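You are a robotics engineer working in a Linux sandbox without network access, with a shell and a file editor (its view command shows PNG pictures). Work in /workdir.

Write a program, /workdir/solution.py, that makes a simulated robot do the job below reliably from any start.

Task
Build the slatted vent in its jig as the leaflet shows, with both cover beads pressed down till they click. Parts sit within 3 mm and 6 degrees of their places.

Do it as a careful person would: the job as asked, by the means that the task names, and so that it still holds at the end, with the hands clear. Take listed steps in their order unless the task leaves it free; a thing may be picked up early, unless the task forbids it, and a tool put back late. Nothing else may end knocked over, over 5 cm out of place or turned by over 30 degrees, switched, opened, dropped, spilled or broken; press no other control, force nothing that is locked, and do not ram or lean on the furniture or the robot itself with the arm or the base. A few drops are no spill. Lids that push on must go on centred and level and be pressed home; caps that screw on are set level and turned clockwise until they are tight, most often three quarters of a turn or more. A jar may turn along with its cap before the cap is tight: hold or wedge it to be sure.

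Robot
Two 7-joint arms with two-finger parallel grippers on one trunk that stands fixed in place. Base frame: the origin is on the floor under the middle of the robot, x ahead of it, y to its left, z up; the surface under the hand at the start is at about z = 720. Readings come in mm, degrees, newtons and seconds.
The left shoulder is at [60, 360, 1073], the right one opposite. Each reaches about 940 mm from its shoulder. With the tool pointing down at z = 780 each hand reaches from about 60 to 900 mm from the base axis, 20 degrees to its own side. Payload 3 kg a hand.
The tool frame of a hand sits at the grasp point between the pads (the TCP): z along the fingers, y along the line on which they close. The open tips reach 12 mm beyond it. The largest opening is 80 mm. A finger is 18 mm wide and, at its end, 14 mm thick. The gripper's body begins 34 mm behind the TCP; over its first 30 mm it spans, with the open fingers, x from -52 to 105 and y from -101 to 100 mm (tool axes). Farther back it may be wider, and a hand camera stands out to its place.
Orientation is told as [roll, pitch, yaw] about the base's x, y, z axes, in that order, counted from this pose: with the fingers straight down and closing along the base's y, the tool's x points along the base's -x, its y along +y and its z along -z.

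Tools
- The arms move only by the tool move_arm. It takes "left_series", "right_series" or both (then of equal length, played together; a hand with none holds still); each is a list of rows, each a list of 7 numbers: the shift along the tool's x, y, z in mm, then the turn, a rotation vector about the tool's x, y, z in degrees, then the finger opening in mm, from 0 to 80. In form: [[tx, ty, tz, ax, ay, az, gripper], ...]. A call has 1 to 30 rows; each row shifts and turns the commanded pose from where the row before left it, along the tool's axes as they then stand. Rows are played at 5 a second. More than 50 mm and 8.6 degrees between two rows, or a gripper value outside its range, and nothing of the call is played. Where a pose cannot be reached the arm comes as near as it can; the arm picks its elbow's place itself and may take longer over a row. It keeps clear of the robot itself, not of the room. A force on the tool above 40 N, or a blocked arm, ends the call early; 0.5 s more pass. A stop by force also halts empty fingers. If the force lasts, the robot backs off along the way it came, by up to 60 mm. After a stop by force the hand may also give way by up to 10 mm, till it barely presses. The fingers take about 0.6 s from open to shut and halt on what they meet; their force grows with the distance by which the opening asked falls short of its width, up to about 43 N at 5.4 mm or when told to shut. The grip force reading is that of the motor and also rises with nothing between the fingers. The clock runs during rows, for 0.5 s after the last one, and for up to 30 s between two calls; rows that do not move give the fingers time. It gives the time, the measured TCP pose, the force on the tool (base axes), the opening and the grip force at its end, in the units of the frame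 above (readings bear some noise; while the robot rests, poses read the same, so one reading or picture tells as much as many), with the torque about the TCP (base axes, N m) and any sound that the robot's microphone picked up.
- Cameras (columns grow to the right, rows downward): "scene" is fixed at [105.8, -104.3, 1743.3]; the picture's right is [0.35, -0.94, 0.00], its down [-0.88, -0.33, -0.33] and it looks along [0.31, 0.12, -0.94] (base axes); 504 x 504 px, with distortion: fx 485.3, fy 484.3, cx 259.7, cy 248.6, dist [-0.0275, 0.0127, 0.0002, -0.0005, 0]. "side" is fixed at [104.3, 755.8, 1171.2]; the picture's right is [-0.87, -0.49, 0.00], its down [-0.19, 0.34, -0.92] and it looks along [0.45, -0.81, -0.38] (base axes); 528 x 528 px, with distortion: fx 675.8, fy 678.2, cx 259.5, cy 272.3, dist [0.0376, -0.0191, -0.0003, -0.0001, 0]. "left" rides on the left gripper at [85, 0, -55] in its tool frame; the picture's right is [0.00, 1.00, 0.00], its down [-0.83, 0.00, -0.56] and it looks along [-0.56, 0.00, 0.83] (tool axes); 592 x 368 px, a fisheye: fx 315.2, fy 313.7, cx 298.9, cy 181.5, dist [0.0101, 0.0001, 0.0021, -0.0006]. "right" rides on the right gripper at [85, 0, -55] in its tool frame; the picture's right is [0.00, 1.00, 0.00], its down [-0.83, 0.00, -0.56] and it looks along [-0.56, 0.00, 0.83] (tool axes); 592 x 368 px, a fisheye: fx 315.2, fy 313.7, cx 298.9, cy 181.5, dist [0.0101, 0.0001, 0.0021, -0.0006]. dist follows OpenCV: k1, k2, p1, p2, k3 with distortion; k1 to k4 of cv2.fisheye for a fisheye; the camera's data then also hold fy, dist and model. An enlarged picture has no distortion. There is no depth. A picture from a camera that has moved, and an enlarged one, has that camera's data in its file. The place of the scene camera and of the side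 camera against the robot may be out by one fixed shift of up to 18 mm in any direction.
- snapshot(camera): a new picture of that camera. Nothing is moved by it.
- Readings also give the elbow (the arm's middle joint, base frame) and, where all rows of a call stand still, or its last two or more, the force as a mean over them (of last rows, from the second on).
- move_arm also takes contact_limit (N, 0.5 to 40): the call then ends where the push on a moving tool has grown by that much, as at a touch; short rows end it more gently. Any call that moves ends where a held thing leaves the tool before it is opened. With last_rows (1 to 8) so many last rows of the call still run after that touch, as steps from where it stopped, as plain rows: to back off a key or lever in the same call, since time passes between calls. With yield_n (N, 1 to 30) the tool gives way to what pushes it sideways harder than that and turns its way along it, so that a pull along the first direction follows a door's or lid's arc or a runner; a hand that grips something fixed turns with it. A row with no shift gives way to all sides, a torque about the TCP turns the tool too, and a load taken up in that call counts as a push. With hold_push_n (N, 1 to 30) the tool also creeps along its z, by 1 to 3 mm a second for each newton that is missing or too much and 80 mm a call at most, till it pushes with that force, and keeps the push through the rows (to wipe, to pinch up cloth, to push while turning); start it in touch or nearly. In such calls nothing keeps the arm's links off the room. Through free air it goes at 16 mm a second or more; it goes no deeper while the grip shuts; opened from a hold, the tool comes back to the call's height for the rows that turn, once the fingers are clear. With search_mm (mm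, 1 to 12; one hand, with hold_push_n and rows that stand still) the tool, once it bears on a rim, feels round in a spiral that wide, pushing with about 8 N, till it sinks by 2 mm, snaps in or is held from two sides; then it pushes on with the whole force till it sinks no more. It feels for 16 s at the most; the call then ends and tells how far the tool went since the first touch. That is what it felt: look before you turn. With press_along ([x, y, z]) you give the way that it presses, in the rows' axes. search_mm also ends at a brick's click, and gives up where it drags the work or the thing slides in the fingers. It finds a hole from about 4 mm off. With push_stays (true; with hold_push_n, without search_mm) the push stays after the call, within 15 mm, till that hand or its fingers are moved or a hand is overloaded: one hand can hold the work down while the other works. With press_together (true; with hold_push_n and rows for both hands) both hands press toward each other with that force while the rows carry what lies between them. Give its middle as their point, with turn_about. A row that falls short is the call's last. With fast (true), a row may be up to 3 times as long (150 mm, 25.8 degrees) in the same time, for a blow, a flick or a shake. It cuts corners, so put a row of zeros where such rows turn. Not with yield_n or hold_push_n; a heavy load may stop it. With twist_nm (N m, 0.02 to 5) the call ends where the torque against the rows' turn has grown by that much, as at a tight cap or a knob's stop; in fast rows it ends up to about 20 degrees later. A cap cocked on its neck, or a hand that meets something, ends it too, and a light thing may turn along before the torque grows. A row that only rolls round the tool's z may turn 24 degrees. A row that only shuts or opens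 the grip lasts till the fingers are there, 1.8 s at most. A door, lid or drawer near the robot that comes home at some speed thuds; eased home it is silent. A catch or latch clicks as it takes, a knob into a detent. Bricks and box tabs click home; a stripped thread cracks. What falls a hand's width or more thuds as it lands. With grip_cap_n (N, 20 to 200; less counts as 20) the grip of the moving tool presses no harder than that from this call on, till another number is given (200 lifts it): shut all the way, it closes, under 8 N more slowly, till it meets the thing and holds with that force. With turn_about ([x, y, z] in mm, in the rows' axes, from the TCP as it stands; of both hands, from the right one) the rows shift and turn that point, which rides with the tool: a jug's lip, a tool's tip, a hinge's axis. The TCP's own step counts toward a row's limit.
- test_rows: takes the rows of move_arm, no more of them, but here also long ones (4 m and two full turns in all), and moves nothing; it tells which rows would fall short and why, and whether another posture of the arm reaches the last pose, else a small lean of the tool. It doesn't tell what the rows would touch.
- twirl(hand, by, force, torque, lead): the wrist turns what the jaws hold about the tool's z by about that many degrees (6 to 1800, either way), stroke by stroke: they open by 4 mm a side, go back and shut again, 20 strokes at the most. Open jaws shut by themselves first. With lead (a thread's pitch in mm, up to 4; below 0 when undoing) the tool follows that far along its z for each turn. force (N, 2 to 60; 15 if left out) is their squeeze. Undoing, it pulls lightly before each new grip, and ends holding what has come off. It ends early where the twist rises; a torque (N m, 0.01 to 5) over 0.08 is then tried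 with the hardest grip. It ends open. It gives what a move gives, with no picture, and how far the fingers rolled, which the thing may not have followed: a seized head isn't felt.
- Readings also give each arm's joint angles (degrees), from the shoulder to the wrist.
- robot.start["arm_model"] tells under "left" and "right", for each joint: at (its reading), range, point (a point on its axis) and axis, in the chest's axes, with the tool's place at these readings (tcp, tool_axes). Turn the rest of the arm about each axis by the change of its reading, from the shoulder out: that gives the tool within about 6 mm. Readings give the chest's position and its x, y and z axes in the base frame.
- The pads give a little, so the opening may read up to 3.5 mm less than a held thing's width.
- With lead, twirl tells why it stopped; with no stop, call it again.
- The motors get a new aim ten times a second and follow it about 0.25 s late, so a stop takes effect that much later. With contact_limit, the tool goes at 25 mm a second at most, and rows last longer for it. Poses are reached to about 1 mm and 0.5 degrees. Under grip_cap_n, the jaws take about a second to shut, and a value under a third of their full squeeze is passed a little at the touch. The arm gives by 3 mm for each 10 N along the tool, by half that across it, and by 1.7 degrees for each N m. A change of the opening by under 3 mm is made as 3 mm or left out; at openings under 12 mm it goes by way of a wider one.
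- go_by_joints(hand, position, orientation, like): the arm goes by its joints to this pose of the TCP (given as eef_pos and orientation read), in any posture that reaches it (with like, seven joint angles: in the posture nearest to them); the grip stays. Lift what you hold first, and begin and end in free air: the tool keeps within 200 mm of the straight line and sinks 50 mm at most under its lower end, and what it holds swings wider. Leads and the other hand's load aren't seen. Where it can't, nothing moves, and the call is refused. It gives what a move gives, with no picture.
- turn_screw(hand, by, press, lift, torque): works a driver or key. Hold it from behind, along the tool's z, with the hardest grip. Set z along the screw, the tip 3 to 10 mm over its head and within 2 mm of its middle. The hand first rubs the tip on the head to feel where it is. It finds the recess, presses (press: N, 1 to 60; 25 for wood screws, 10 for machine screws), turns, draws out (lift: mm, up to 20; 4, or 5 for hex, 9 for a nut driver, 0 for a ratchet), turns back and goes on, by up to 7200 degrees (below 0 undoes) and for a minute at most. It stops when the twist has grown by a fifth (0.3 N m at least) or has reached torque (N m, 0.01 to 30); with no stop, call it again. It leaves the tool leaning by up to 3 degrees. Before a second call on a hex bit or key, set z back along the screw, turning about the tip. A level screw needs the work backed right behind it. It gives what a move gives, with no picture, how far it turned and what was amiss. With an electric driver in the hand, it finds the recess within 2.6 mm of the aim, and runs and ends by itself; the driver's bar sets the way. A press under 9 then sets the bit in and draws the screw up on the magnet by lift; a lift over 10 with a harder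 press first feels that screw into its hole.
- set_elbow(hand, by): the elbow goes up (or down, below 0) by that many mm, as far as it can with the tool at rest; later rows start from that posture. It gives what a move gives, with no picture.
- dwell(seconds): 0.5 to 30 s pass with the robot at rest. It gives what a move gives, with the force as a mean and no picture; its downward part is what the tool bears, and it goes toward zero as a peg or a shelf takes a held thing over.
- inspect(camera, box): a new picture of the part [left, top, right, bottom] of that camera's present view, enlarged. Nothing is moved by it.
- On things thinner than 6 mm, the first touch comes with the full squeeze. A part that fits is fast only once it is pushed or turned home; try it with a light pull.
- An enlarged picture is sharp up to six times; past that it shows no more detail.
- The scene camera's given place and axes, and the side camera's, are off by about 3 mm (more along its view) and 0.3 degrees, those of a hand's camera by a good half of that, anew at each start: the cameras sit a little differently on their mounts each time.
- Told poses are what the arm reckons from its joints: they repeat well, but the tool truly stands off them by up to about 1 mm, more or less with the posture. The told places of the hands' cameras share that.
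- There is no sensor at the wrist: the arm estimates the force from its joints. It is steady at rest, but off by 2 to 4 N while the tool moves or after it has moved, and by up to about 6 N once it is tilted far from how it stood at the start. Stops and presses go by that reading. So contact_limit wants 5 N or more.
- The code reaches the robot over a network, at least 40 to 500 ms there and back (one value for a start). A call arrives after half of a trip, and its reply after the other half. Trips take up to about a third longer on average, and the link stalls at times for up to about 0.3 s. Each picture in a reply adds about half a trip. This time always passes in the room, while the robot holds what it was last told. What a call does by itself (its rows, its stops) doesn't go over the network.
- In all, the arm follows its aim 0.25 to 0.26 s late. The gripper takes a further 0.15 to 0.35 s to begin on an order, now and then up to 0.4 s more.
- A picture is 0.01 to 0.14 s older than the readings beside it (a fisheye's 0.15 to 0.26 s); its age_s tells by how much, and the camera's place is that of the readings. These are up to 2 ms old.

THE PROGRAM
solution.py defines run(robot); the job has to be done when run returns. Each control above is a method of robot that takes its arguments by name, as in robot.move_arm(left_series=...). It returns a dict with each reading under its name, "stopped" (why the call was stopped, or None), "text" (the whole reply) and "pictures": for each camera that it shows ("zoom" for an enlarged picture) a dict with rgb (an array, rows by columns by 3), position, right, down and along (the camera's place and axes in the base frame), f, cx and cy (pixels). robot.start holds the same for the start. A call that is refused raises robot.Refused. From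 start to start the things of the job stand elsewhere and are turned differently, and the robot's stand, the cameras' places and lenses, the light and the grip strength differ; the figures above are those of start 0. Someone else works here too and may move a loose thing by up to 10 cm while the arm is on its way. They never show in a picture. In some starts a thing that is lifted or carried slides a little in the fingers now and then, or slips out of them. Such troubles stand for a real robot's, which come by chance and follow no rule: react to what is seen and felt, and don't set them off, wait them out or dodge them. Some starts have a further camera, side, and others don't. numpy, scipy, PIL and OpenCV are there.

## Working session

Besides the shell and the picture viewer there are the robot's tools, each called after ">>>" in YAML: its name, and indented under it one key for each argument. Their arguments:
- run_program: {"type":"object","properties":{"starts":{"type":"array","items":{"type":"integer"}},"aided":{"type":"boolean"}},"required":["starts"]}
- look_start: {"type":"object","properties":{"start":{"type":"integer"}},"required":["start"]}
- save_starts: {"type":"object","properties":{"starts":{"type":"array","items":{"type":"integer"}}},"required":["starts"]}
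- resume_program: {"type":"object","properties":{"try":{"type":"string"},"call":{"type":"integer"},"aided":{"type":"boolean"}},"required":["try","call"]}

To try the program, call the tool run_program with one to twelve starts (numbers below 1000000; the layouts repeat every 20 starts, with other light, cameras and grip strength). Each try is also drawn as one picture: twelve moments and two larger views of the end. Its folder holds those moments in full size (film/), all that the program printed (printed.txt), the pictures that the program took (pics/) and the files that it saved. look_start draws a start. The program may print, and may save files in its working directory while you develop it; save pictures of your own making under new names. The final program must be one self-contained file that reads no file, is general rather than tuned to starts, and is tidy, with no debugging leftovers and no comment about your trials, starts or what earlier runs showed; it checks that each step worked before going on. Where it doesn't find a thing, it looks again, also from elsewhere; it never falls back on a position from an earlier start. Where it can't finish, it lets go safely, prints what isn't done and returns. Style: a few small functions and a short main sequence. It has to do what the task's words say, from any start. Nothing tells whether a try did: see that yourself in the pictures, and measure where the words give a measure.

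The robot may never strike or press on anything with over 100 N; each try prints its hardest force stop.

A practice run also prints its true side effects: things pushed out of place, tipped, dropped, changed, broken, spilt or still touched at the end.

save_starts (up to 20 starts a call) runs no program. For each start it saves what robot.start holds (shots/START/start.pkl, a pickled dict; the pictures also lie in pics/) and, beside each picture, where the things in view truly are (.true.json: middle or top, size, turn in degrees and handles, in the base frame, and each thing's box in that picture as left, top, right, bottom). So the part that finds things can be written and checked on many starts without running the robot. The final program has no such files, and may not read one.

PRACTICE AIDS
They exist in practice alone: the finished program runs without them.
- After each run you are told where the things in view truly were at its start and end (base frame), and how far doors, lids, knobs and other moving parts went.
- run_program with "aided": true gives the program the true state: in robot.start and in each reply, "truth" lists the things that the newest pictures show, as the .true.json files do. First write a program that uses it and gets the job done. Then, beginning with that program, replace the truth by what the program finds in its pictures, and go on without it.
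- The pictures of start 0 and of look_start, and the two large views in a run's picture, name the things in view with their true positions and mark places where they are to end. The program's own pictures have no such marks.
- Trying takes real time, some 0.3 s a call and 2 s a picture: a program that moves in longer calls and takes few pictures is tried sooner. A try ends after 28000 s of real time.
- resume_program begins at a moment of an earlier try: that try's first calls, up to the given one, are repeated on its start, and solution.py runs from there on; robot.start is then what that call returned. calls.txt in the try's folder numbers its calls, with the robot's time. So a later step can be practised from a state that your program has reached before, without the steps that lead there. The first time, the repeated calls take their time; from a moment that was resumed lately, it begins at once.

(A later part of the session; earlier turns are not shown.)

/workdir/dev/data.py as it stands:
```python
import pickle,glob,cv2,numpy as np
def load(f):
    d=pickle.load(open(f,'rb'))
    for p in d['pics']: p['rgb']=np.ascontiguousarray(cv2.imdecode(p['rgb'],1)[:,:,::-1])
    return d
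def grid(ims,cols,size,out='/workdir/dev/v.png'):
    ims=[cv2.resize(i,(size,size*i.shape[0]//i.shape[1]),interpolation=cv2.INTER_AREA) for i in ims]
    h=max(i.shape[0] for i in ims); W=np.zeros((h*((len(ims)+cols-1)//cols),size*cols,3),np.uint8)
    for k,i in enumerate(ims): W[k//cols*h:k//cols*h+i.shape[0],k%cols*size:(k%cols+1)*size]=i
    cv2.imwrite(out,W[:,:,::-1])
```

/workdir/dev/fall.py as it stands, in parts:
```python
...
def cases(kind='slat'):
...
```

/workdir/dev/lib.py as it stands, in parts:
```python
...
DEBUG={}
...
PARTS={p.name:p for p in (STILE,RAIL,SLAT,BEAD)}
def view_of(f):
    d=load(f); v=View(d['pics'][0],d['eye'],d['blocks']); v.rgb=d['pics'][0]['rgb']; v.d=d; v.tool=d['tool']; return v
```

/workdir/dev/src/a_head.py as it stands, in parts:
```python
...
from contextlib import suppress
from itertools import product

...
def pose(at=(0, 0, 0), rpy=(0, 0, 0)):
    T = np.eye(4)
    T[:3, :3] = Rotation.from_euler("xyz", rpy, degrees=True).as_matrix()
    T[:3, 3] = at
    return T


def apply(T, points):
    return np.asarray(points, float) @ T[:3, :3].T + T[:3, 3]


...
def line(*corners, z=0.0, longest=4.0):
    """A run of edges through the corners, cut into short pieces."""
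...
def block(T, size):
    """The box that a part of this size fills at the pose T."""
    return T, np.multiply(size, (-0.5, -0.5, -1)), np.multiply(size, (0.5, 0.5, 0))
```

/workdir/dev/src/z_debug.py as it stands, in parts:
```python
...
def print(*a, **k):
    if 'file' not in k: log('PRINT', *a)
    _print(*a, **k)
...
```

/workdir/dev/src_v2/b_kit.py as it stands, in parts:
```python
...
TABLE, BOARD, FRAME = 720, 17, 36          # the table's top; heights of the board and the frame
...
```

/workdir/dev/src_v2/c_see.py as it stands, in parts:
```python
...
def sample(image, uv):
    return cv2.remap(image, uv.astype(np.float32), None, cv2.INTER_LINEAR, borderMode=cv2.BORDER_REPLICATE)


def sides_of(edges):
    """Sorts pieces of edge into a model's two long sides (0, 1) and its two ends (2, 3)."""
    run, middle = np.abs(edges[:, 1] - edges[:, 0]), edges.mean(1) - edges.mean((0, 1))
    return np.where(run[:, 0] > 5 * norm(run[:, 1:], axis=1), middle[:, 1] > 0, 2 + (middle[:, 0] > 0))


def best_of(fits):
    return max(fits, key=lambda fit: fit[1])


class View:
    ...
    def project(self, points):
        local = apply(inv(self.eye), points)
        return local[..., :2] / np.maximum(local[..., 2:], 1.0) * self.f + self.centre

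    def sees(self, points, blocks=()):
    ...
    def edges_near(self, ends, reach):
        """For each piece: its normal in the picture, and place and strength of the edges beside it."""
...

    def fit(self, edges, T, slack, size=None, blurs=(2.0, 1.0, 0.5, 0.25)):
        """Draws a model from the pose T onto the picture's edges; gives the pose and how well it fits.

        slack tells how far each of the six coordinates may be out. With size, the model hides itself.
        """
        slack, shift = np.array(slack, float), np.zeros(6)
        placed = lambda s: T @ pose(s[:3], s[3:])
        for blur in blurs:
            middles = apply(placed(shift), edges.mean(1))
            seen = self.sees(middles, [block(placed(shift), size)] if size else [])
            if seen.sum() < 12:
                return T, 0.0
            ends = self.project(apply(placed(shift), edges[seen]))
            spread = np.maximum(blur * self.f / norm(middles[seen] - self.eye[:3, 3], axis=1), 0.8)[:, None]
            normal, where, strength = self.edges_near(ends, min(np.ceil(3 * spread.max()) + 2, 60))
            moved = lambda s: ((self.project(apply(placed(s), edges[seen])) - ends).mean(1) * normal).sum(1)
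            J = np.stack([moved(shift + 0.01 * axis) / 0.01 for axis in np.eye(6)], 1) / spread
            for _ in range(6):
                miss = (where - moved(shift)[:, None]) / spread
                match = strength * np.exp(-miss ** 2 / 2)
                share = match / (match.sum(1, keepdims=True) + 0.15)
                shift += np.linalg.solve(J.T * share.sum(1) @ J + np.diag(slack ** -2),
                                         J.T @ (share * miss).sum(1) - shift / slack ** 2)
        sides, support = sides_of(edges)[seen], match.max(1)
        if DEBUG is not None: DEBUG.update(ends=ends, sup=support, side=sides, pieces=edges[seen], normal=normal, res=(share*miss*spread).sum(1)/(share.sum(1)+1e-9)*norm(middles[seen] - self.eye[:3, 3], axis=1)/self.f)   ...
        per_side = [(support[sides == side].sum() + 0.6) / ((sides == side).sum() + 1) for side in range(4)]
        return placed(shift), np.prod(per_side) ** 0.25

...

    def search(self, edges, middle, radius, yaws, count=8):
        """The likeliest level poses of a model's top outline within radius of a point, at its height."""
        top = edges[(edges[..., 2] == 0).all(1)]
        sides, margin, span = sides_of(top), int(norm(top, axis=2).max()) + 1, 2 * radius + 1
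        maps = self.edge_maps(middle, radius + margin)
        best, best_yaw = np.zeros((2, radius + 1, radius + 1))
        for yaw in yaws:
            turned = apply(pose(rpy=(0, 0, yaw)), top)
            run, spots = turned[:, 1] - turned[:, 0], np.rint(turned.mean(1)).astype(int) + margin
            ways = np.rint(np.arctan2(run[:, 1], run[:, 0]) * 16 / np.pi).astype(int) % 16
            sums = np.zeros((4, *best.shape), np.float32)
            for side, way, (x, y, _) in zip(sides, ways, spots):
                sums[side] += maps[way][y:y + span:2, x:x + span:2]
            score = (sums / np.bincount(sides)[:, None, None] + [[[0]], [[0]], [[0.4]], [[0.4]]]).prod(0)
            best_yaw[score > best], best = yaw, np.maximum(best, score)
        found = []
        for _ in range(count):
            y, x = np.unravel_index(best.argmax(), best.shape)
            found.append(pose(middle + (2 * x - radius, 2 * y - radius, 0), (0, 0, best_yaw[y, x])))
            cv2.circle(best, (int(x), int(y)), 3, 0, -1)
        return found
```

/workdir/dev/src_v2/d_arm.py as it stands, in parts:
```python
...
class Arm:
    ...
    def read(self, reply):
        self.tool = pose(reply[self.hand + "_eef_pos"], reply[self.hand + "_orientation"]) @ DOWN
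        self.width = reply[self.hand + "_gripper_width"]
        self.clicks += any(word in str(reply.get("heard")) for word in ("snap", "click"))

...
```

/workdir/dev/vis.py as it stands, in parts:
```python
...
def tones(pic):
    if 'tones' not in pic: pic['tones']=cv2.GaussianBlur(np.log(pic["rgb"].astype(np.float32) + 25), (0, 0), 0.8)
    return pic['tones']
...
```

```bash
cd /workdir/dev; grep -n -A7 "held thing" ../runs/018_start118/log.txt | grep -v "best\|PRINT" | cut -c1-215 | head -24; echo; grep -n -A9 "held thing\|40 N" ../runs/018_start124/log.txt | grep -v "best\|PRINT" | cut -c1-215 | head -32
```

```text
14: 40.1    call 27 stop: stopped in row 3 (left hand): the held thing left the tool; the comman heard: None [609.5, 140.6, 811.0] [-0.1, -0.8, -1.5]
16- 48.7 LOOK v007 call 33 survey l w 79.9 [ 534.4  139.4 1023.7   -0.2   -0.3    0.1] [ -4  -1  29 128   1  53  24]
17- 48.7    SIGHT far stile [159.84   0.11   0.11  -0.02   0.02  89.62] q [0.92] [0.92 0.57 0.57 0.57 0.55 0.53 0.51 0.5  0.5  0.48] | stile est-true [0.  0.5 0.2] tilt 0
18- 57.6 LOOK v008 call 37 look_closely l w 26.9 [610.2 140.4 835.1  -0.1  -0.  -90.5] [-20  38  43 116 -39  42 -44]
20- 61.8    guarded pick left [ 0.95  0.12  0.48  0.3  -0.1   0.14] False
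21- 63.3 LOOK v009 call 42 pick l w 20.1 [608.7 140.2 765.6  -0.3  -0.2 -90.6] [-15  45  36 113 -44  36 -40]
--
46:122.5    call 78 stop: stopped in row 27 (left hand): the held thing left the tool; the comma heard: None [450.5, 31.7, 814.6] [-0.9, -0.3, -1.0]
48-137.1 LOOK v017 call 86 survey r w 80.1 [ 390.8  -49.2 1031.9    0.1    9.    -0. ] [ 15 -11  25 134  12  63  34]
49-137.1    SIGHT rail [ 142.64 -191.01   -0.49    0.     -0.02   -0.1 ] q [0.86] [0.86 0.68 0.67 0.6  0.59 0.59 0.58 0.55 0.55 0.52] | rail est-true [-0.4 -0.6 -0.1] tilt 0
50-142.9 LOOK v018 call 90 look_closely r w 25.2 [592.8 -51.  841.7  -0.1  -0.5  -0.6] [ 30  30   0 113   0  37  31]
52-147.6    guarded pick left [-0.27  0.81 -0.32  0.3   0.1   0.02] False
53-149.3 LOOK v019 call 96 pick r w 17.3 [593.2 -48.8 772.9  -0.3   0.1  -0.2] [ 30  39   0 110   0  31  31]
55:151.6    call 97 stop: stopped in row 4 (right hand): the held thing left the tool; the comma heard: None [592.8, -49.1, 817.5] [-0.2, 0.7, 1.0]
57-159.2 LOOK v020 call 103 survey r w 80.1 [ 518.2  -49.8 1023.     0.2   -0.     0.4] [ 32   4   2 121   0  55  34]
58-164.0 LOOK v021 call 107 survey r w 80.1 [ 524.8  -69.6 1022.8   -0.5   -0.    -0.1] [ 31   3   1 122   0  55  32]
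59-176.0 LOOK v022 call 113 survey l w 80.1 [ 525.   139.1 1022.5    0.2   -0.     0.1] [  5  -2  20 129   1  54  25]
60-187.0 LOOK v023 call 119 survey r w 80.1 [ 384.9  -69.6 1033.5   -0.1   13.3    0. ] [ 13 -12  24 135  14  68  30]
61-192.5 LOOK v024 call 123 survey r w 80.1 [ 524.5 -279.2 1023.2   -0.2   -0.3    0. ] [  4 -10   6 137   1  52   9]
62-201.8 LOOK v025 call 129 survey l w 80.1 [ 384.6  140.5 1033.5   -0.1   13.2   -0.1] [  7 -19  23 142  15  69  21]
63-210.8 LOOK v026 call 135 survey r w 80.1 [ 384.6 -279.6 1033.3    0.1   13.3    0.4] [  8 -28   4 150   5  71   9]

55:110.7    call 85 stop: stopped in row 4 (right hand): the held thing left the tool; the comma heard: None [593.7, -150.6, 817.1] [-0.1, 0.1, -0.1]
57-118.0 LOOK v020 call 91 survey r w 80.0 [ 518.6 -151.1 1022.9    0.     0.1    0.1] [  2  -4  22 131   2  53  23]
58-118.0    SIGHT rail [ 139.51 -191.1    -0.47   -0.     -0.02   -0.07] q [0.91] [0.91 0.69 0.68 0.62 0.61 0.53 0.53 0.52 0.52 0.51] | rail est-true [-0.1 -0.6  0.7] tilt 0
59-123.2 LOOK v021 call 95 look_closely r w 24.6 [ 592.3 -150.2  843.1   -0.1   -0.1    0. ] [ 21  24   0 123   0  33  22]
61-126.7    guarded pick left [ 0.04  0.04  0.14 -0.    0.4   0.14] False
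62-128.1 LOOK v022 call 100 pick r w 17.2 [ 591.8 -149.9  772.9    0.3    0.3   -0. ] [ 21  34   1 121   0  26  21]
64-133.2 LOOK v023 call 103 insert r w 17.2 [451.2 147.5 813.8   0.1  -0.    0.3] [ 48  37   5 106  -5  37  55]
--
143:279.5    call 215 stop: stopped in row 5 (left hand): the held thing left the tool; the comman heard: None [470.9, 218.9, 835.4] [0.6, 0.6, -0.2]
145-287.5 LOOK v047 call 221 survey l w 80.0 [ 405.2  274.3 1022.7    0.4    0.4   -0.2] [ 17 -31  -3 156  -2  55  16]
146-287.5    SIGHT slat [-12.32 235.15  -1.04   0.     0.    89.99] q [0.89] [0.89 0.88 0.74 0.74 0.68 0.67 0.65 0.63 0.61 0.6 ] | slat est-true [1.8 0.2 1.3] tilt 0
147-293.9 LOOK v048 call 225 look_closely l w 15.6 [438.5 275.8 844.8   0.2  -0.1 -89.9] [ 34   2 -21 159   2  19 -79]
149-300.0    guarded pick left [-0.4  -0.31  0.35 -0.3  -0.3   0.13] False
150-301.6 LOOK v049 call 233 pick l w 5.1 [437.4 274.1 774.3   0.2  -0.3 -89.9] [ 26  17  -8 156  21   8 -93]
152-307.3 LOOK v050 call 236 insert l w 5.1 [452.6  77.7 817.6  30.3   2.9   1.7] [ 73  30 -31 123  -6  54  47]
--
206-411.3 LOOK v067 call 308 survey l w 80.0 [ 426.3  275.2 1022.8   -0.1    0.1   -0.3] [ 17 -27  -4 153  -2  54  14]
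207-411.3    SIGHT slat [121.44 424.59 -18.02  -0.01   0.     0.65] q [0.7] [0.75 0.72 0.7  0.7  0.68 0.65 0.64 0.64 0.63 0.62] | t-shirt est-true [  46.  -137.9    9.4] tilt 0
208-417.1 LOOK v068 call 312 look_closely l w 16.3 [571.8 464.7 828.1  -0.1  -0.2   0.8] [-10  20  -2 133   2  27 -12]
210-417.1    SIGHT slat [ 20.63 216.31 -17.97   0.     0.01 104.5 ] q [] [0.42 0.39 0.38 0.38] | slat est-true [-19.2   1.5 -13.6] tilt 90
211-422.9 LOOK v069 call 316 look_closely l w 16.3 [472.2 257.3 827.9   0.1  -0.1 -75.4] [ 45  11 -28 151  16  20 -73]
213-422.9    SIGHT slat [-13.2  122.26  -1.01  -0.     0.01   4.24] q [] [0.5  0.5  0.42 0.41] | rail est-true [-12.8  14.3   0.4] tilt 0
214-429.0 LOOK v070 call 320 look_closely l w 16.3 [437.9 162.3 844.4   0.    0.    4.5] [  3   7  24 151  -8  22  38]
```

```bash
cd /workdir/dev; grep -n -B6 -A2 "40 N\|passed its" ../runs/018_start124/log.txt | cut -c1-200 | head -12; cat > t27.py <<'E'
from lib import *
ims=[]
for f,c in(('018_start118/v020_survey',(592,-81,746)),('018_start118/v023_survey',(592,-81,746)),('018_start118/v020_survey',(449,33,783)),('018_start118/v022_survey',(449,33,783)),('018_start124/v067_survey',(492,255,752)),('018_start124/v069_look_closely',(492,255,752))):
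    v=view_of(f'/workdir/runs/{f}.pkl'); u=v.project(np.array(c,float)); r=int(115*v.f/norm(v.eye[:3,3]-c))
    ims.append(cv2.getRectSubPix(v.rgb,(2*r,2*r),tuple(u)))
    t=min(v.d['truth'],key=lambda t:norm(np.array(t['centre'])-c)); print(t)
print([t for t in view_of('/workdir/runs/018_start118/v002_survey.pkl').d['truth'] if 'board' in t['name'] or 'leaf' in t['name']])
grid(ims,3,560)
E
python t27.py
```

```text
198-387.8    best look_closely 0.58 [-14.1   -2.3    0.41   0.    -0.02  -0.11] | rail est-true [-31.8  11.6   0.8] tilt 0
199-387.8    SIGHT slat [ 23.59 203.07 -17.97  -0.     0.   104.8 ] q [] [0.58 0.52 0.45 0.44] | slat est-true [-16.2 -11.7 -13.6] tilt 90
200-393.6 LOOK v065 call 297 look_closely l w 16.1 [475.2 243.6 827.    0.2  -0.1 -74.9] [ 49  12 -30 150  18  20 -72]
201-393.6    best look_closely 0.46 [-0.93 -1.24 -0.88 -0.    0.01  0.7 ] | slat est-true [-17.7 -11.2 -14.5] tilt 90
202-398.9 LOOK v066 call 301 survey l w 80.0 [ 525.4  250.  1022.9    0.3    0.3    0.2] [  3  -8  10 136   2  53  12]
203-398.9    SIGHT slat [339.56  87.26 -18.01  -0.     0.01  60.26] q [0.77] [0.77 0.71 0.7  0.7  0.63 0.61 0.6  0.59 0.58 0.57] | leaflet est-true [ -32.9   82.4 -114.6] tilt 0
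204:405.3    call 304 stop: stopped in row 5 (left hand): the force on the tool passed its limit a heard: None [791.6, 128.7, 840.1] [0.3, 0.6, 0.5]
205:405.3 PRINT left arm stopped: stopped in row 5 (left hand): the force on the tool passed its limit at 40 N (the readings are from after the stop); the commanded pose is now the measured one
206-411.3 LOOK v067 call 308 survey l w 80.0 [ 426.3  275.2 1022.8   -0.1    0.1   -0.3] [ 17 -27  -4 153  -2  54  14]
207-411.3    SIGHT slat [121.44 424.59 -18.02  -0.01   0.     0.65] q [0.7] [0.75 0.72 0.7  0.7  0.68 0.65 0.64 0.64 0.63 0.62] | t-shirt est-true [  46.  -137.9    9.4] tilt 0
{'name': 'dovetailed rail', 'centre': [592.0, -81.0, 746.0], 'size': [18.0, 150.0, 36.0], 'yaw': 11.0, 'tilt': 90, 'foot_top_z': [737.0, 755.0]}
{'name': 'dovetailed rail', 'centre': [592.0, -81.0, 746.0], 'size': [18.0, 150.0, 36.0], 'yaw': 11.0, 'tilt': 90, 'foot_top_z': [737.0, 755.0]}
{'name': 'dovetailed rail', 'centre': [449.0, 33.0, 783.0], 'size': [18.0, 150.0, 36.0], 'yaw': 90.0, 'tilt': 11, 'foot_top_z': [760.0, 806.0]}
{'name': 'dovetailed rail', 'centre': [449.0, 33.0, 783.0], 'size': [18.0, 150.0, 36.0], 'yaw': 90.0, 'tilt': 11, 'foot_top_z': [760.0, 806.0]}
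{'name': 'vent slat', 'centre': [491.0, 255.0, 752.0], 'size': [6.0, 143.0, 35.0], 'yaw': 23.0, 'tilt': 90, 'foot_top_z': [749.0, 755.0]}
{'name': 'vent slat', 'centre': [491.0, 255.0, 752.0], 'size': [6.0, 143.0, 35.0], 'yaw': 23.0, 'tilt': 90, 'foot_top_z': [749.0, 755.0]}
[{'name': 'vent kit board', 'centre': [510.0, 140.0, 734.0], 'size': [650.0, 330.0, 29.0], 'yaw': -90.0, 'tilt': 0, 'foot_top_z': [720.0, 749.0]}]
```

View /workdir/dev/v.png

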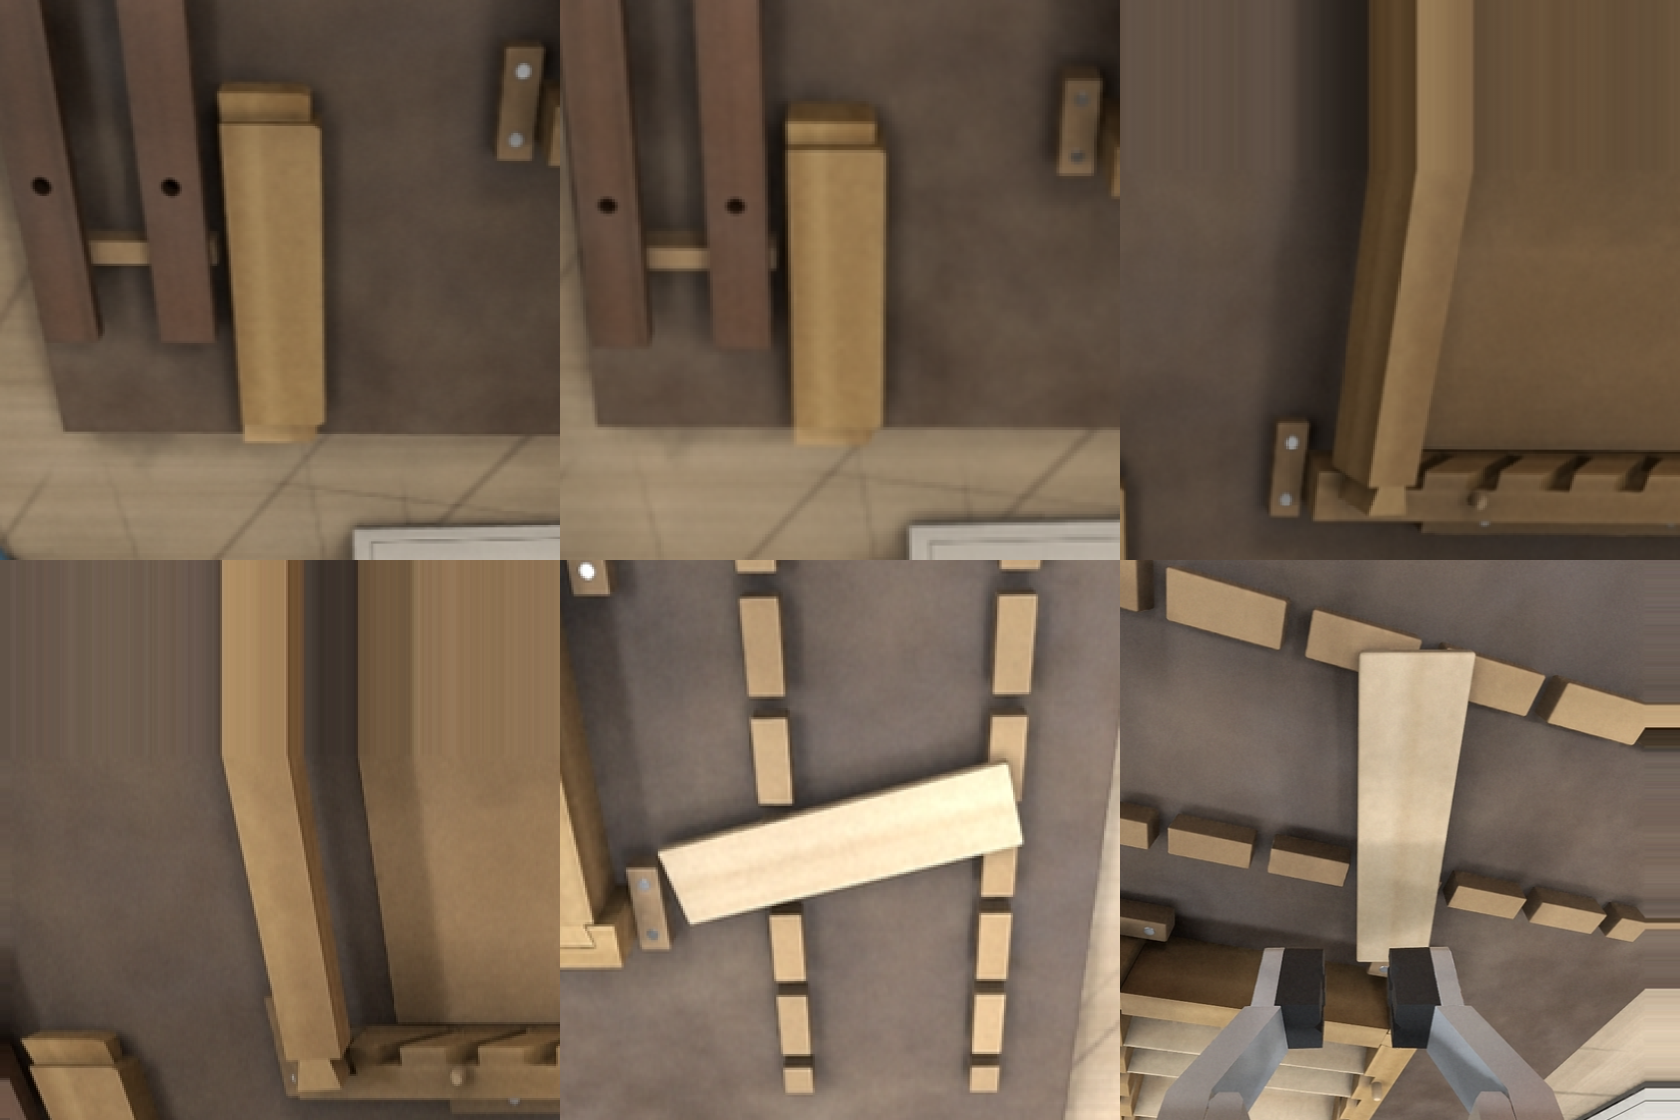

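```bash
cd /workdir/dev; python - <<'E'
p='src/c_see.py'; s=open(p).read()
a=s.index("    def fit(self, edges"); b=s.index("    def search(self")
new='''    def fit(self, *model, **options):
        return fit([self], *model, **options)

    @cached_property
    def maps(self):
        return np.array([cv2.GaussianBlur(cv2.dilate(m, np.ones((2, 2))), (0, 0), 0.8) for m in edge_maps(self.tones)])

    def backing(self, edges):
        """How well the picture bears out each piece of edge, from 0 to 1."""
        ends = self.project(edges)
        u, v = np.moveaxis(np.rint(ends.mean(-2)).astype(int), -1, 0)
        _, rows, columns = self.maps.shape
        return self.maps[ways_of(ends), v.clip(0, rows - 1), u.clip(0, columns - 1)]

    def segments(self):
        """The straight edges in the picture, as the rays to their two ends, each one unit of height long."""
        grey = cv2.normalize(self.tones.mean(2), None, 0, 255, cv2.NORM_MINMAX, cv2.CV_8U)
        ends = (cv2.createLineSegmentDetector().detect(grey)[0].reshape(-1, 2, 2) - self.centre) / self.f
        rays = np.dstack([ends, np.ones(ends.shape[:2])]) @ self.eye[:3, :3].T
        return rays / rays[..., 2:]

'''
s=s[:a]+new+s[b:]
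s=s.replace('''        maps = self.edge_maps(middle, radius + margin)
''','''        steps = np.arange(-radius - margin, radius + margin + 1.0)
        plane = np.dstack([*np.meshgrid(steps, steps), np.zeros((len(steps),) * 2)]) + middle
        seen = cv2.resize(self.sees(plane[::4, ::4]).astype(np.float32), plane.shape[:2])
        maps = edge_maps(cv2.GaussianBlur(sample(self.tones, self.project(plane)), (0, 0), 0.6), seen)
''')
s=s.replace('''            run, spots = turned[:, 1] - turned[:, 0], np.rint(turned.mean(1)).astype(int) + margin
            ways = np.rint(np.arctan2(run[:, 1], run[:, 0]) * 16 / np.pi).astype(int) % 16
''','''            spots = np.rint(turned.mean(1)).astype(int) + margin
''').replace("zip(sides, ways, spots)","zip(sides, ways_of(turned), spots)")
s=s.replace('''def best_of(fits):''','''def ways_of(edges):
    run = edges[..., 1, :] - edges[..., 0, :]
    return np.rint(np.arctan2(run[..., 1], run[..., 0]) * 16 / np.pi).astype(int) % 16


def edge_maps(tones, seen=1):
    """How much edge there is at each point of a picture, in each of 16 directions."""
    gy, gx = np.gradient(tones, axis=(0, 1))
    a, b = (gx * gx - gy * gy).sum(2), (2 * gx * gy).sum(2)
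    power, near = np.hypot(a, b), np.ones((3, 3))
    scale = seen / (0.3 * (cv2.dilate(power, near) + 0.02 ** 2))
    return [cv2.dilate((np.maximum(-a * np.cos(turn) - b * np.sin(turn) - 0.7 * power, 0) * scale).astype(np.float32), near)
            for turn in np.arange(16) * np.pi / 8]


def fit(views, edges, T, slack, size=None, blurs=(2.0, 1.0, 0.5, 0.25)):
    """Draws a model from the pose T onto the pictures' edges; gives the pose and how well it fits.

    slack tells how far each of the six coordinates may be out. With size, the model hides itself.
    """
    slack, shift = np.array(slack, float), np.zeros(6)
    placed = lambda s: T @ pose(s[:3], s[3:])
    for blur in blurs:
        middles = apply(placed(shift), edges.mean(1))
        shown = [(view, view.sees(middles, [block(placed(shift), size)] if size else [])) for view in views]
        if min(seen.sum() for _, seen in shown) < 12:
            return T, 0.0
        drawn = lambda s: [view.project(apply(placed(s), edges[seen])) for view, seen in shown]
        scale = np.hstack([view.f / norm(middles[seen] - view.eye[:3, 3], axis=1) for view, seen in shown])
        ends, spread = drawn(shift), np.maximum(blur * scale, 0.8)[:, None]
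        found = [view.edges_near(run, min(np.ceil(3 * spread.max()) + 2, 60)) for view, run in zip(views, ends)]
        normal, where, strength = map(np.vstack, zip(*found))
        moved = lambda s: ((np.vstack(drawn(s)) - np.vstack(ends)).mean(1) * normal).sum(1)
        J = np.stack([moved(shift + 0.01 * axis) / 0.01 for axis in np.eye(6)], 1) / spread
        for _ in range(6):
            miss = (where - moved(shift)[:, None]) / spread
            match = strength * np.exp(-miss ** 2 / 2)
            share = match / (match.sum(1, keepdims=True) + 0.15)
            shift += np.linalg.solve(J.T * share.sum(1) @ J + np.diag(slack ** -2),
                                     J.T @ (share * miss).sum(1) - shift / slack ** 2)
    sides, support = np.hstack([sides_of(edges)[seen] for _, seen in shown]), match.max(1)
    if DEBUG is not None: DEBUG.update(ends=np.vstack(ends), sup=support, side=sides, view=np.hstack([[i] * seen.sum() for i, (_, seen) in enumerate(shown)]))  #DBG
    per_side = [(support[sides == side].sum() + 0.6) / ((sides == side).sum() + 1) for side in range(4)]
    return placed(shift), np.prod(per_side) ** 0.25


def best_of(fits):''')
open(p,'w').write(s)
p='src/a_head.py'; s=open(p).read()
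s=s.replace("from itertools import product","from functools import cached_property\nfrom itertools import product")
open(p,'w').write(s)
E
cat > fall2.py <<'E'
from lib import *
from fall import cases
def box_edges(size, longest=4.0):
    l, w, h = np.divide(size, 2)
    runs = [((-l, y, z), (l, y, z)) for y, z in product((-w, w), (-h, h))]
    runs += [((x, -w, z), (x, w, z)) for x, z in product((-l, l), (-h, h))]
    runs += [((x, y, -h), (x, y, h)) for x, y in product((-l, l), (-w, w))]
    return np.vstack([line(*run, longest=longest if run[0][0] == run[1][0] else longest*3) for run in runs])

def lines_in(views, middle, radius):
    """Straight edges in space round a point: each one of a picture, at the depth where the other pictures agree."""
    heights = np.array([(z - rise / 2, z + rise / 2) for z in range(TABLE, TABLE + 100, 2) for rise in range(-50, 51, 2)])
    found=[]
    for view in views:
        eye = view.eye[:3, 3]
        for rays in view.segments():
            a, b = eye + rays * (middle[2] - eye[2])
            if norm(b - a) < 35 or norm((a + b) / 2 - middle) > radius: continue
            ends = eye + rays * (heights[np.abs(np.diff(heights)[:, 0]) < 0.45 * norm(b - a), :, None] - eye[2])
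            cuts = np.linspace(ends[:, 0], ends[:, 1], 8, axis=1)
            pieces = np.stack([cuts[:, :-1], cuts[:, 1:]], 2)
            score = np.prod([other.backing(pieces).mean(1) for other in views if other is not view], 0)
            for _ in range(3):
                i=score.argmax()
                if score[i] < 0.5**(len(views)-1): break
                found.append((ends[i],score[i])); score[norm(ends-ends[i],axis=2).max(1)<7]=0
    return found

def boxes_along(views, a, b, size):
    """The likeliest pose of the middle of a box that has one of its long edges on the line a-b."""
    half, edges = np.divide(size, 2), box_edges(size, 7)
    play = half[0] + 2 - norm(b - a) / 2
    if play < 0: return None, 0
    x = (b - a) / norm(b - a); y = np.cross((0, 0, 1), x); y /= norm(y); base=np.transpose([x,y,np.cross(x,y)])
    turns = base @ Rotation.from_euler("xz", list(product(range(0, 360, 6), (0, 180))), degrees=True).as_matrix()
    slides = np.arange(-play, play + 0.1, 3)
    middles = (a + b) / 2 - (turns @ (half * (0, 1, 1)))[:, None] + slides[:, None] * x       # turn, slide, 3
    placed = np.einsum("tij,pej->tpei", turns, edges)[:, None] + middles[:, :, None, None]
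    faces, sides = np.sign(edges.mean(1)) * np.isclose(np.abs(edges.mean(1)), half), np.eye(4)[sides_of(edges)]
    score = 1
    for view in views:
        eye = np.einsum("tji,tj->ti", turns, view.eye[:3, 3] - middles[:, len(slides) // 2])
        seen = (faces * eye[:, None] > half).any(-1)[:, None]
        score = score * ((view.backing(placed) * seen) @ sides / (seen @ sides) + 0.1).prod(-1)
    turn, slide = np.unravel_index(score.argmax(), score.shape)
    T = np.eye(4); T[:3, :3], T[:3, 3] = turns[turn], middles[turn, slide]
    return T, score.max() ** (0.25 / len(views)) - 0.1

def depth_in(points, blocks):
    return max(np.minimum(apply(inv(T), points) - a, b - apply(inv(T), points)).min(-1).max() for T, a, b in blocks)

def solid(size): return box_edges(size, 3) - (0,0,size[2]/2)
def find(views, middle, size, built, n=25, truth=None):
    t0=time.time(); L=lines_in(views, middle, 150); t1=time.time()
    L=[l for l in L if any(depth_in(p, built) < -2.5 for p in l[0])]
    B=sorted([boxes_along(views,*l,size) for l,_ in L],key=lambda b:-b[1]); t2=time.time()
    E=solid(size); out=[]; tried=[]
    for T,s in B:
        if T is None or len(out)>=n: break
        T=T@pose((0,0,size[2]/2)); pts=apply(T,E.mean(1))
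        if depth_in(pts,built)>12 or pts[:,2].min()<TABLE-5: continue
        if any(norm(pts.mean(0)-p)<2 for p in tried): continue
        tried.append(pts.mean(0))
        F,q=fit(views,E,T,(3,3,3,5,3,2),size,(2,1,.5,.3)); out.append((F,q,s,depth_in(apply(F,E.mean(1)),built)))
    return out,(len(L),t1-t0,t2-t1,time.time()-t2)
def one(c):
    name,at,A,B,t,al=c; size=(143,6,35) if KIND=='slat' else (250,22,9); jig=A.d['jig']
    built=[block(jig@T,PARTS[n].size) for T,n in A.d['built']]
    out,tm=find([A,B],np.array([*at[:2],765]),size,built)
    mid=lambda T:apply(T,(0,0,-size[2]/2)); err=lambda T:norm(mid(T)-t['centre']); errall=lambda T:min(norm(mid(T)-u['centre']) for u in al)
    good=[(i,f) for i,f in enumerate(out) if err(f[0])<4]; bad=[f for f in out if errall(f[0])>6 and f[3]<8]
    g=max(good,key=lambda x:x[1][1]) if good else None; b=max(bad,key=lambda f:f[1]) if bad else None
    return ' '.join(map(str,(name,'off %.0f'%norm(np.array(t['centre'])[:2]-at[:2]),'z',t['centre'][2],'tilt',t['tilt'],'| rank',good[0][0] if good else '-',np.array(g[1][1:4]) if g else 'MISS','e %.1f'%err(g[1][0]) if g else '','| false',np.array(b[1:4]) if b else None,(mid(b[0])-jig[:3,3]).round() if b else '',np.round(tm))))
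if __name__=='__main__':
    from multiprocessing import Pool
    KIND=sys.argv[1]
    for s in Pool(2).imap(one,cases(KIND)): print(s,flush=True)
E
export OMP_NUM_THREADS=1 OPENBLAS_NUM_THREADS=1; time python fall2.py slat
```

```text
_start0v026 off 97 z 761.0 tilt 96 | rank - MISS  | false [0.41  nan 4.7 ] [  6. 100.   5.] [85.  0.  5.  0.]
_start0v031 off 34 z 764.0 tilt 90 | rank 0 [ 0.9    nan -3.99] e 2.0 | false [ 0.7    nan -1.07] [  6. -51.   0.] [75.  0.  5.  0.]
_start0v036 off 38 z 756.0 tilt 40 | rank - MISS  | false [0.65  nan 6.43] [  -5. -100.   -2.] [76.  0.  4.  0.]
_start0v041 off 49 z 761.0 tilt 96 | rank 2 [0.78  nan 0.92] e 1.5 | false [  0.46    nan -37.22] [ 66. 234. -23.] [78.  1.  4.  0.]
_start0v046 off 9 z 782.0 tilt 46 | rank - MISS  | false [  0.45    nan -21.17] [-25. -59.  35.] [147.   0.  10.   0.]
_start0v051 off 10 z 776.0 tilt 90 | rank 0 [0.83  nan 1.5 ] e 0.6 | false None  [131.   0.   7.   0.]
_start1v026 off 73 z 769.0 tilt 67 | rank - MISS  | false [ 0.56   nan -4.35] [ -8. 174. -47.] [94.  0.  8.  0.]
_start1v031 off 96 z 747.0 tilt 64 | rank - MISS  | false [0.61  nan 2.3 ] [  3. 105. -23.] [72.  0.  4.  0.]
_start1v036 off 89 z 752.0 tilt 90 | rank 11 [  0.49    nan -18.16] e 1.5 | false [  0.48    nan -28.47] [ 30. 206.  35.] [98.  0.  6.  0.]
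_start1v041 off 37 z 756.0 tilt 40 | rank - MISS  | false None  [111.   1.   6.   0.]
_start1v046 off 24 z 776.0 tilt 90 | rank 0 [0.72  nan 0.09] e 2.0 | false [0.45  nan 3.68] [-78.  43.   1.] [135.   0.  11.   0.]
start11v029 off 17 z 764.0 tilt 78 | rank 2 [0.87  nan 1.32] e 2.8 | false [0.61  nan 3.16] [  7. -83.  -3.] [80.  0.  4.  0.]
start11v034 off 74 z 765.0 tilt 81 | rank 13 [ 0.63   nan -0.57] e 3.5 | false [ 0.55   nan -0.43] [ 18. -12. -16.] [102.   0.   8.   0.]
start11v039 off 91 z 779.0 tilt 102 | rank - MISS  | false [ 0.53   nan -1.54] [ 17.  72. -47.] [102.   0.   7.   1.]
start11v044 off 18 z 780.0 tilt 90 | rank 0 [0.84  nan 2.12] e 3.4 | false None  [124.   0.   8.   0.]
start11v049 off 53 z 766.0 tilt 0 | rank - MISS  | false None  [109.   0.   7.   0.]
start11v056 off 53 z 752.0 tilt 90 | rank - MISS  | false None  [87.  0.  4.  0.]
start14v026 off 79 z 790.0 tilt 0 | rank - MISS  | false None  [50.  0.  2.  0.]
start14v031 off 32 z 764.0 tilt 90 | rank - MISS  | false [ 0.7    nan -1.51] [ 12. -55. -15.] [78.  0.  4.  0.]
start14v036 off 52 z 764.0 tilt 90 | rank - MISS  | false [ 0.64   nan -1.01] [ 10. -51. -26.] [90.  0.  6.  0.]
start14v041 off 32 z 767.0 tilt 110 | rank - MISS  | false [0.51  nan 5.39] [ -8.  79. -15.] [119.   0.   7.   0.]
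start14v046 off 41 z 764.0 tilt 98 | rank - MISS  | false [0.59  nan 7.45] [ 28. 102. -35.] [150.   1.  11.   0.]
start14v051 off 70 z 754.0 tilt 0 | rank - MISS  | false [  0.35    nan -14.82] [ -3. 160.  39.] [81.  0.  6.  0.]
start16v032 off 29 z 764.0 tilt 90 | rank 0 [ 0.91   nan -3.51] e 1.3 | false [0.62  nan 3.74] [-17. -57. -17.] [92.  0.  6.  0.]
start16v037 off 72 z 769.0 tilt 57 | rank - MISS  | false [0.63  nan 3.06] [  0. -57. -13.] [104.   0.   9.   0.]
start16v042 off 27 z 776.0 tilt 90 | rank 0 [0.83  nan 0.83] e 1.4 | false [0.57  nan 7.79] [ 18. -26. -15.] [127.   0.  11.   0.]
start16v047 off 65 z 765.0 tilt 102 | rank - MISS  | false [0.42  nan 3.04] [ 5. 62.  3.] [117.   0.   8.   0.]
start16v052 off 86 z 752.0 tilt 90 | rank - MISS  | false [0.54  nan 2.03] [ 9. 97.  5.] [116.   0.   8.   0.]
_start4v026 off 38 z 762.0 tilt 82 | rank - MISS  | false [0.5   nan 7.08] [ 11. -82.  -3.] [95.  0.  5.  0.]
_start4v031 off 55 z 765.0 tilt 101 | rank 0 [0.86  nan 1.81] e 1.3 | false [0.43  nan 3.81] [ 13.  11. -18.] [99.  0.  6.  0.]
_start4v036 off 45 z 781.0 tilt 112 | rank 6 [0.92  nan 1.58] e 1.7 | false [0.48  nan 7.25] [ 37.  42. -32.] [109.   0.   8.   0.]
_start4v041 off 53 z 776.0 tilt 90 | rank - MISS  | false [0.41  nan 6.38] [-14.  87.  -5.] [97.  0.  7.  0.]
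_start4v046 off 68 z 759.0 tilt 90 | rank - MISS  | false None  [92.  0.  4.  0.]
_start4v051 off 41 z 781.0 tilt 99 | rank - MISS  | false None  [125.   1.  10.   0.]
_start7v032 off 50 z 775.0 tilt 85 | rank - MISS  | false [ 0.51   nan -1.9 ] [-105.    2.  -30.] [89.  0.  6.  0.]
_start7v037 off 88 z 752.0 tilt 93 | rank - MISS  | false [ 0.67   nan -8.13] [ 17. 105. -51.] [87.  0.  5.  0.]
_start7v042 off 32 z 764.0 tilt 90 | rank - MISS  | false None  [100.   0.   6.   0.]
_start7v047 off 25 z 782.0 tilt 51 | rank - MISS  | false [0.52  nan 4.3 ] [ -2.  67. -13.] [115.   0.   8.   0.]
_start7v052 off 75 z 760.0 tilt 83 | rank - MISS  | false [0.64  nan 6.59] [ -4. 117.  -2.] [129.   0.   8.   0.]/workdir/dev/fall2.py:44: RuntimeWarning: invalid value encountered in divide
  score = score * ((view.backing(placed) * seen) @ sides / (seen @ sides) + 0.1).prod(-1)
/workdir/dev/fall2.py:44: RuntimeWarning: invalid value encountered in divide
  score = score * ((view.backing(placed) * seen) @ sides / (seen @ sides) + 0.1).prod(-1)

real	2m25.231s
user	4m39.779s
sys	0m1.604s
```

```bash
cd /workdir/dev; python - <<'E'
s=open('fall2.py').read()
s=s.replace("np.eye(4)[sides_of(edges)]","np.array([[1,1,0,0],[1,1,0,0],[0,0,1,0],[0,0,0,1.]])[sides_of(edges)]")
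open('fall2.py','w').write(s)
E
export OMP_NUM_THREADS=1 OPENBLAS_NUM_THREADS=1; time python fall2.py slat | cut -d'[' -f1-4
```

```text
_start0v026 off 97 z 761.0 tilt 96 | rank 0 [0.61 0.82 0.66] e 0.5 | false [0.75 0.65 6.19] [-14.  73. -26.] 
_start0v031 off 34 z 764.0 tilt 90 | rank 0 [ 0.9   0.88 -3.46] e 2.1 | false [  0.73   0.62 -93.93] [ -12. -234.   -1.] 
_start0v036 off 38 z 756.0 tilt 40 | rank - MISS  | false [0.72 0.64 7.02] [   7. -100.   -2.] [76.  1.  4.  0.]
_start0v041 off 49 z 761.0 tilt 96 | rank 0 [0.78 0.9  0.34] e 1.3 | false [  0.89   0.87 -37.96] [124. 236. -17.] 
_start0v046 off 9 z 782.0 tilt 46 | rank 3 [0.72 0.83 2.77] e 0.8 | false [0.64 0.71 1.88] [  4. -44.   2.] 
_start0v051 off 10 z 776.0 tilt 90 | rank 3 [0.83 0.81 1.18] e 0.5 | false [0.68 0.73 2.87] [ 12. -46.  -1.] 
_start1v026 off 73 z 769.0 tilt 67 | rank 0 [ 0.85  0.76 -1.6 ] e 2.3 | false [0.72 0.69 5.4 ] [-13.  72. -30.] 
_start1v031 off 96 z 747.0 tilt 64 | rank 0 [ 0.81  0.79 -3.15] e 0.7 | false [0.64 0.55 2.03] [ -2.  72. -38.] 
_start1v036 off 89 z 752.0 tilt 90 | rank 21 [  0.54   0.64 -18.34] e 3.6 | false [  0.67   0.7  -36.81] [ 80. 234. -15.] 
_start1v041 off 37 z 756.0 tilt 40 | rank - MISS  | false [ 0.69  0.72 -0.6 ] [ 15.  81. -40.] [111.   0.   7.   0.]
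_start1v046 off 24 z 776.0 tilt 90 | rank 0 [0.73 0.81 0.6 ] e 1.9 | false [0.72 0.72 7.94] [-10.  72. -11.] 
start11v029 off 17 z 764.0 tilt 78 | rank 0 [0.87 0.87 1.48] e 2.7 | false [0.78 0.65 7.89] [   6. -102.   -7.] 
start11v034 off 74 z 765.0 tilt 81 | rank 0 [0.8  0.89 1.77] e 2.5 | false [   0.62    0.65 -100.6 ] [  13. -236.  -18.] 
start11v039 off 91 z 779.0 tilt 102 | rank 5 [0.87 0.85 2.22] e 2.4 | false [0.66 0.64 7.04] [ -7. -95. -16.] 
start11v044 off 18 z 780.0 tilt 90 | rank 4 [0.84 0.88 2.01] e 3.2 | false [0.58 0.66 0.14] [ 11. 120. -47.] 
start11v049 off 53 z 766.0 tilt 0 | rank 1 [  0.9    0.79 -20.94] e 2.5 | false [0.68 0.68 7.27] [-14.  72. -25.] 
start11v056 off 53 z 752.0 tilt 90 | rank 0 [  0.59   0.85 -20.58] e 3.2 | false [0.57 0.65 7.  ] [ 7. 99.  3.] 
start14v026 off 79 z 790.0 tilt 0 | rank 1 [0.88 0.71 1.75] e 1.3 | false [0.7  0.58 2.55] [-11.  72. -33.] 
start14v031 off 32 z 764.0 tilt 90 | rank 0 [ 0.91  0.9  -4.1 ] e 1.7 | false [0.93 0.74 7.95] [-82.   2. -33.] 
start14v036 off 52 z 764.0 tilt 90 | rank - MISS  | false [0.7  0.65 4.63] [ -7. -21. -18.] [90.  0.  6.  0.]
start14v041 off 32 z 767.0 tilt 110 | rank 14 [0.68 0.72 4.8 ] e 3.8 | false [0.82 0.65 7.44] [-82.  -2. -33.] 
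start14v046 off 41 z 764.0 tilt 98 | rank 11 [0.73 0.71 0.79] e 1.3 | false [0.53 0.64 3.59] [17. 90. 13.] 
start14v051 off 70 z 754.0 tilt 0 | rank - MISS  | false [  0.69   0.64 -33.21] [ 27. 230.   7.] [81.  0.  6.  0.]
start16v032 off 29 z 764.0 tilt 90 | rank 0 [ 0.91  0.94 -4.21] e 1.3 | false [0.72 0.64 7.79] [  6. -99.  -4.] 
start16v037 off 72 z 769.0 tilt 57 | rank 6 [0.8  0.79 1.96] e 1.0 | false [ 0.84  0.77 -3.81] [ 10. -58.  -2.] 
start16v042 off 27 z 776.0 tilt 90 | rank 0 [0.83 0.84 0.71] e 1.6 | false [0.62 0.73 1.21] [70. 48. 19.] 
start16v047 off 65 z 765.0 tilt 102 | rank 3 [0.83 0.76 2.31] e 1.8 | false [0.55 0.73 2.64] [-87. -30. -15.] 
start16v052 off 86 z 752.0 tilt 90 | rank 13 [ 0.59  0.77 -2.85] e 1.0 | false [0.61 0.76 0.86] [ 4. -9.  5.] 
_start4v026 off 38 z 762.0 tilt 82 | rank 0 [0.64 0.86 2.95] e 3.3 | false [ 0.69  0.8  -0.21] [ 54.  -9. -21.] 
_start4v031 off 55 z 765.0 tilt 101 | rank 0 [0.87 0.76 3.29] e 1.3 | false [0.82 0.72 4.6 ] [32. 36. -2.] 
_start4v036 off 45 z 781.0 tilt 112 | rank 0 [0.93 0.94 1.54] e 1.5 | false [0.68 0.57 2.37] [ 13. 127. -19.] 
_start4v041 off 53 z 776.0 tilt 90 | rank 2 [0.73 0.78 2.85] e 2.1 | false [ 0.75  0.76 -4.86] [63. 55. 13.] 
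_start4v046 off 68 z 759.0 tilt 90 | rank 1 [0.74 0.84 0.71] e 1.9 | false [  0.69   0.77 -39.  ] [ 81. 236. -18.] 
_start4v051 off 41 z 781.0 tilt 99 | rank 1 [ 0.82  0.63 -2.32] e 1.4 | false [0.59 0.67 6.69] [  5. -99.  -1.] 
_start7v032 off 50 z 775.0 tilt 85 | rank 0 [0.65 0.78 1.27] e 0.9 | false [0.69 0.62 7.98] [   7. -106.  -29.] 
_start7v037 off 88 z 752.0 tilt 93 | rank 0 [ 0.8   0.81 -1.52] e 0.8 | false [ 0.69  0.64 -2.75] [102.  54. -30.] 
_start7v042 off 32 z 764.0 tilt 90 | rank 1 [ 0.8   0.78 -4.59] e 2.0 | false [0.63 0.62 0.3 ] [ -3.  67. -13.] 
_start7v047 off 25 z 782.0 tilt 51 | rank 8 [0.78 0.78 2.57] e 1.7 | false [0.68 0.8  0.23] [-8. 31. 13.] 
_start7v052 off 75 z 760.0 tilt 83 | rank 0 [ 0.78  0.9  -0.84] e 1.3 | false [0.67 0.71 2.82] [89. 54. -9.] 
real	2m32.365s
user	4m56.094s
sys	0m1.344s
```

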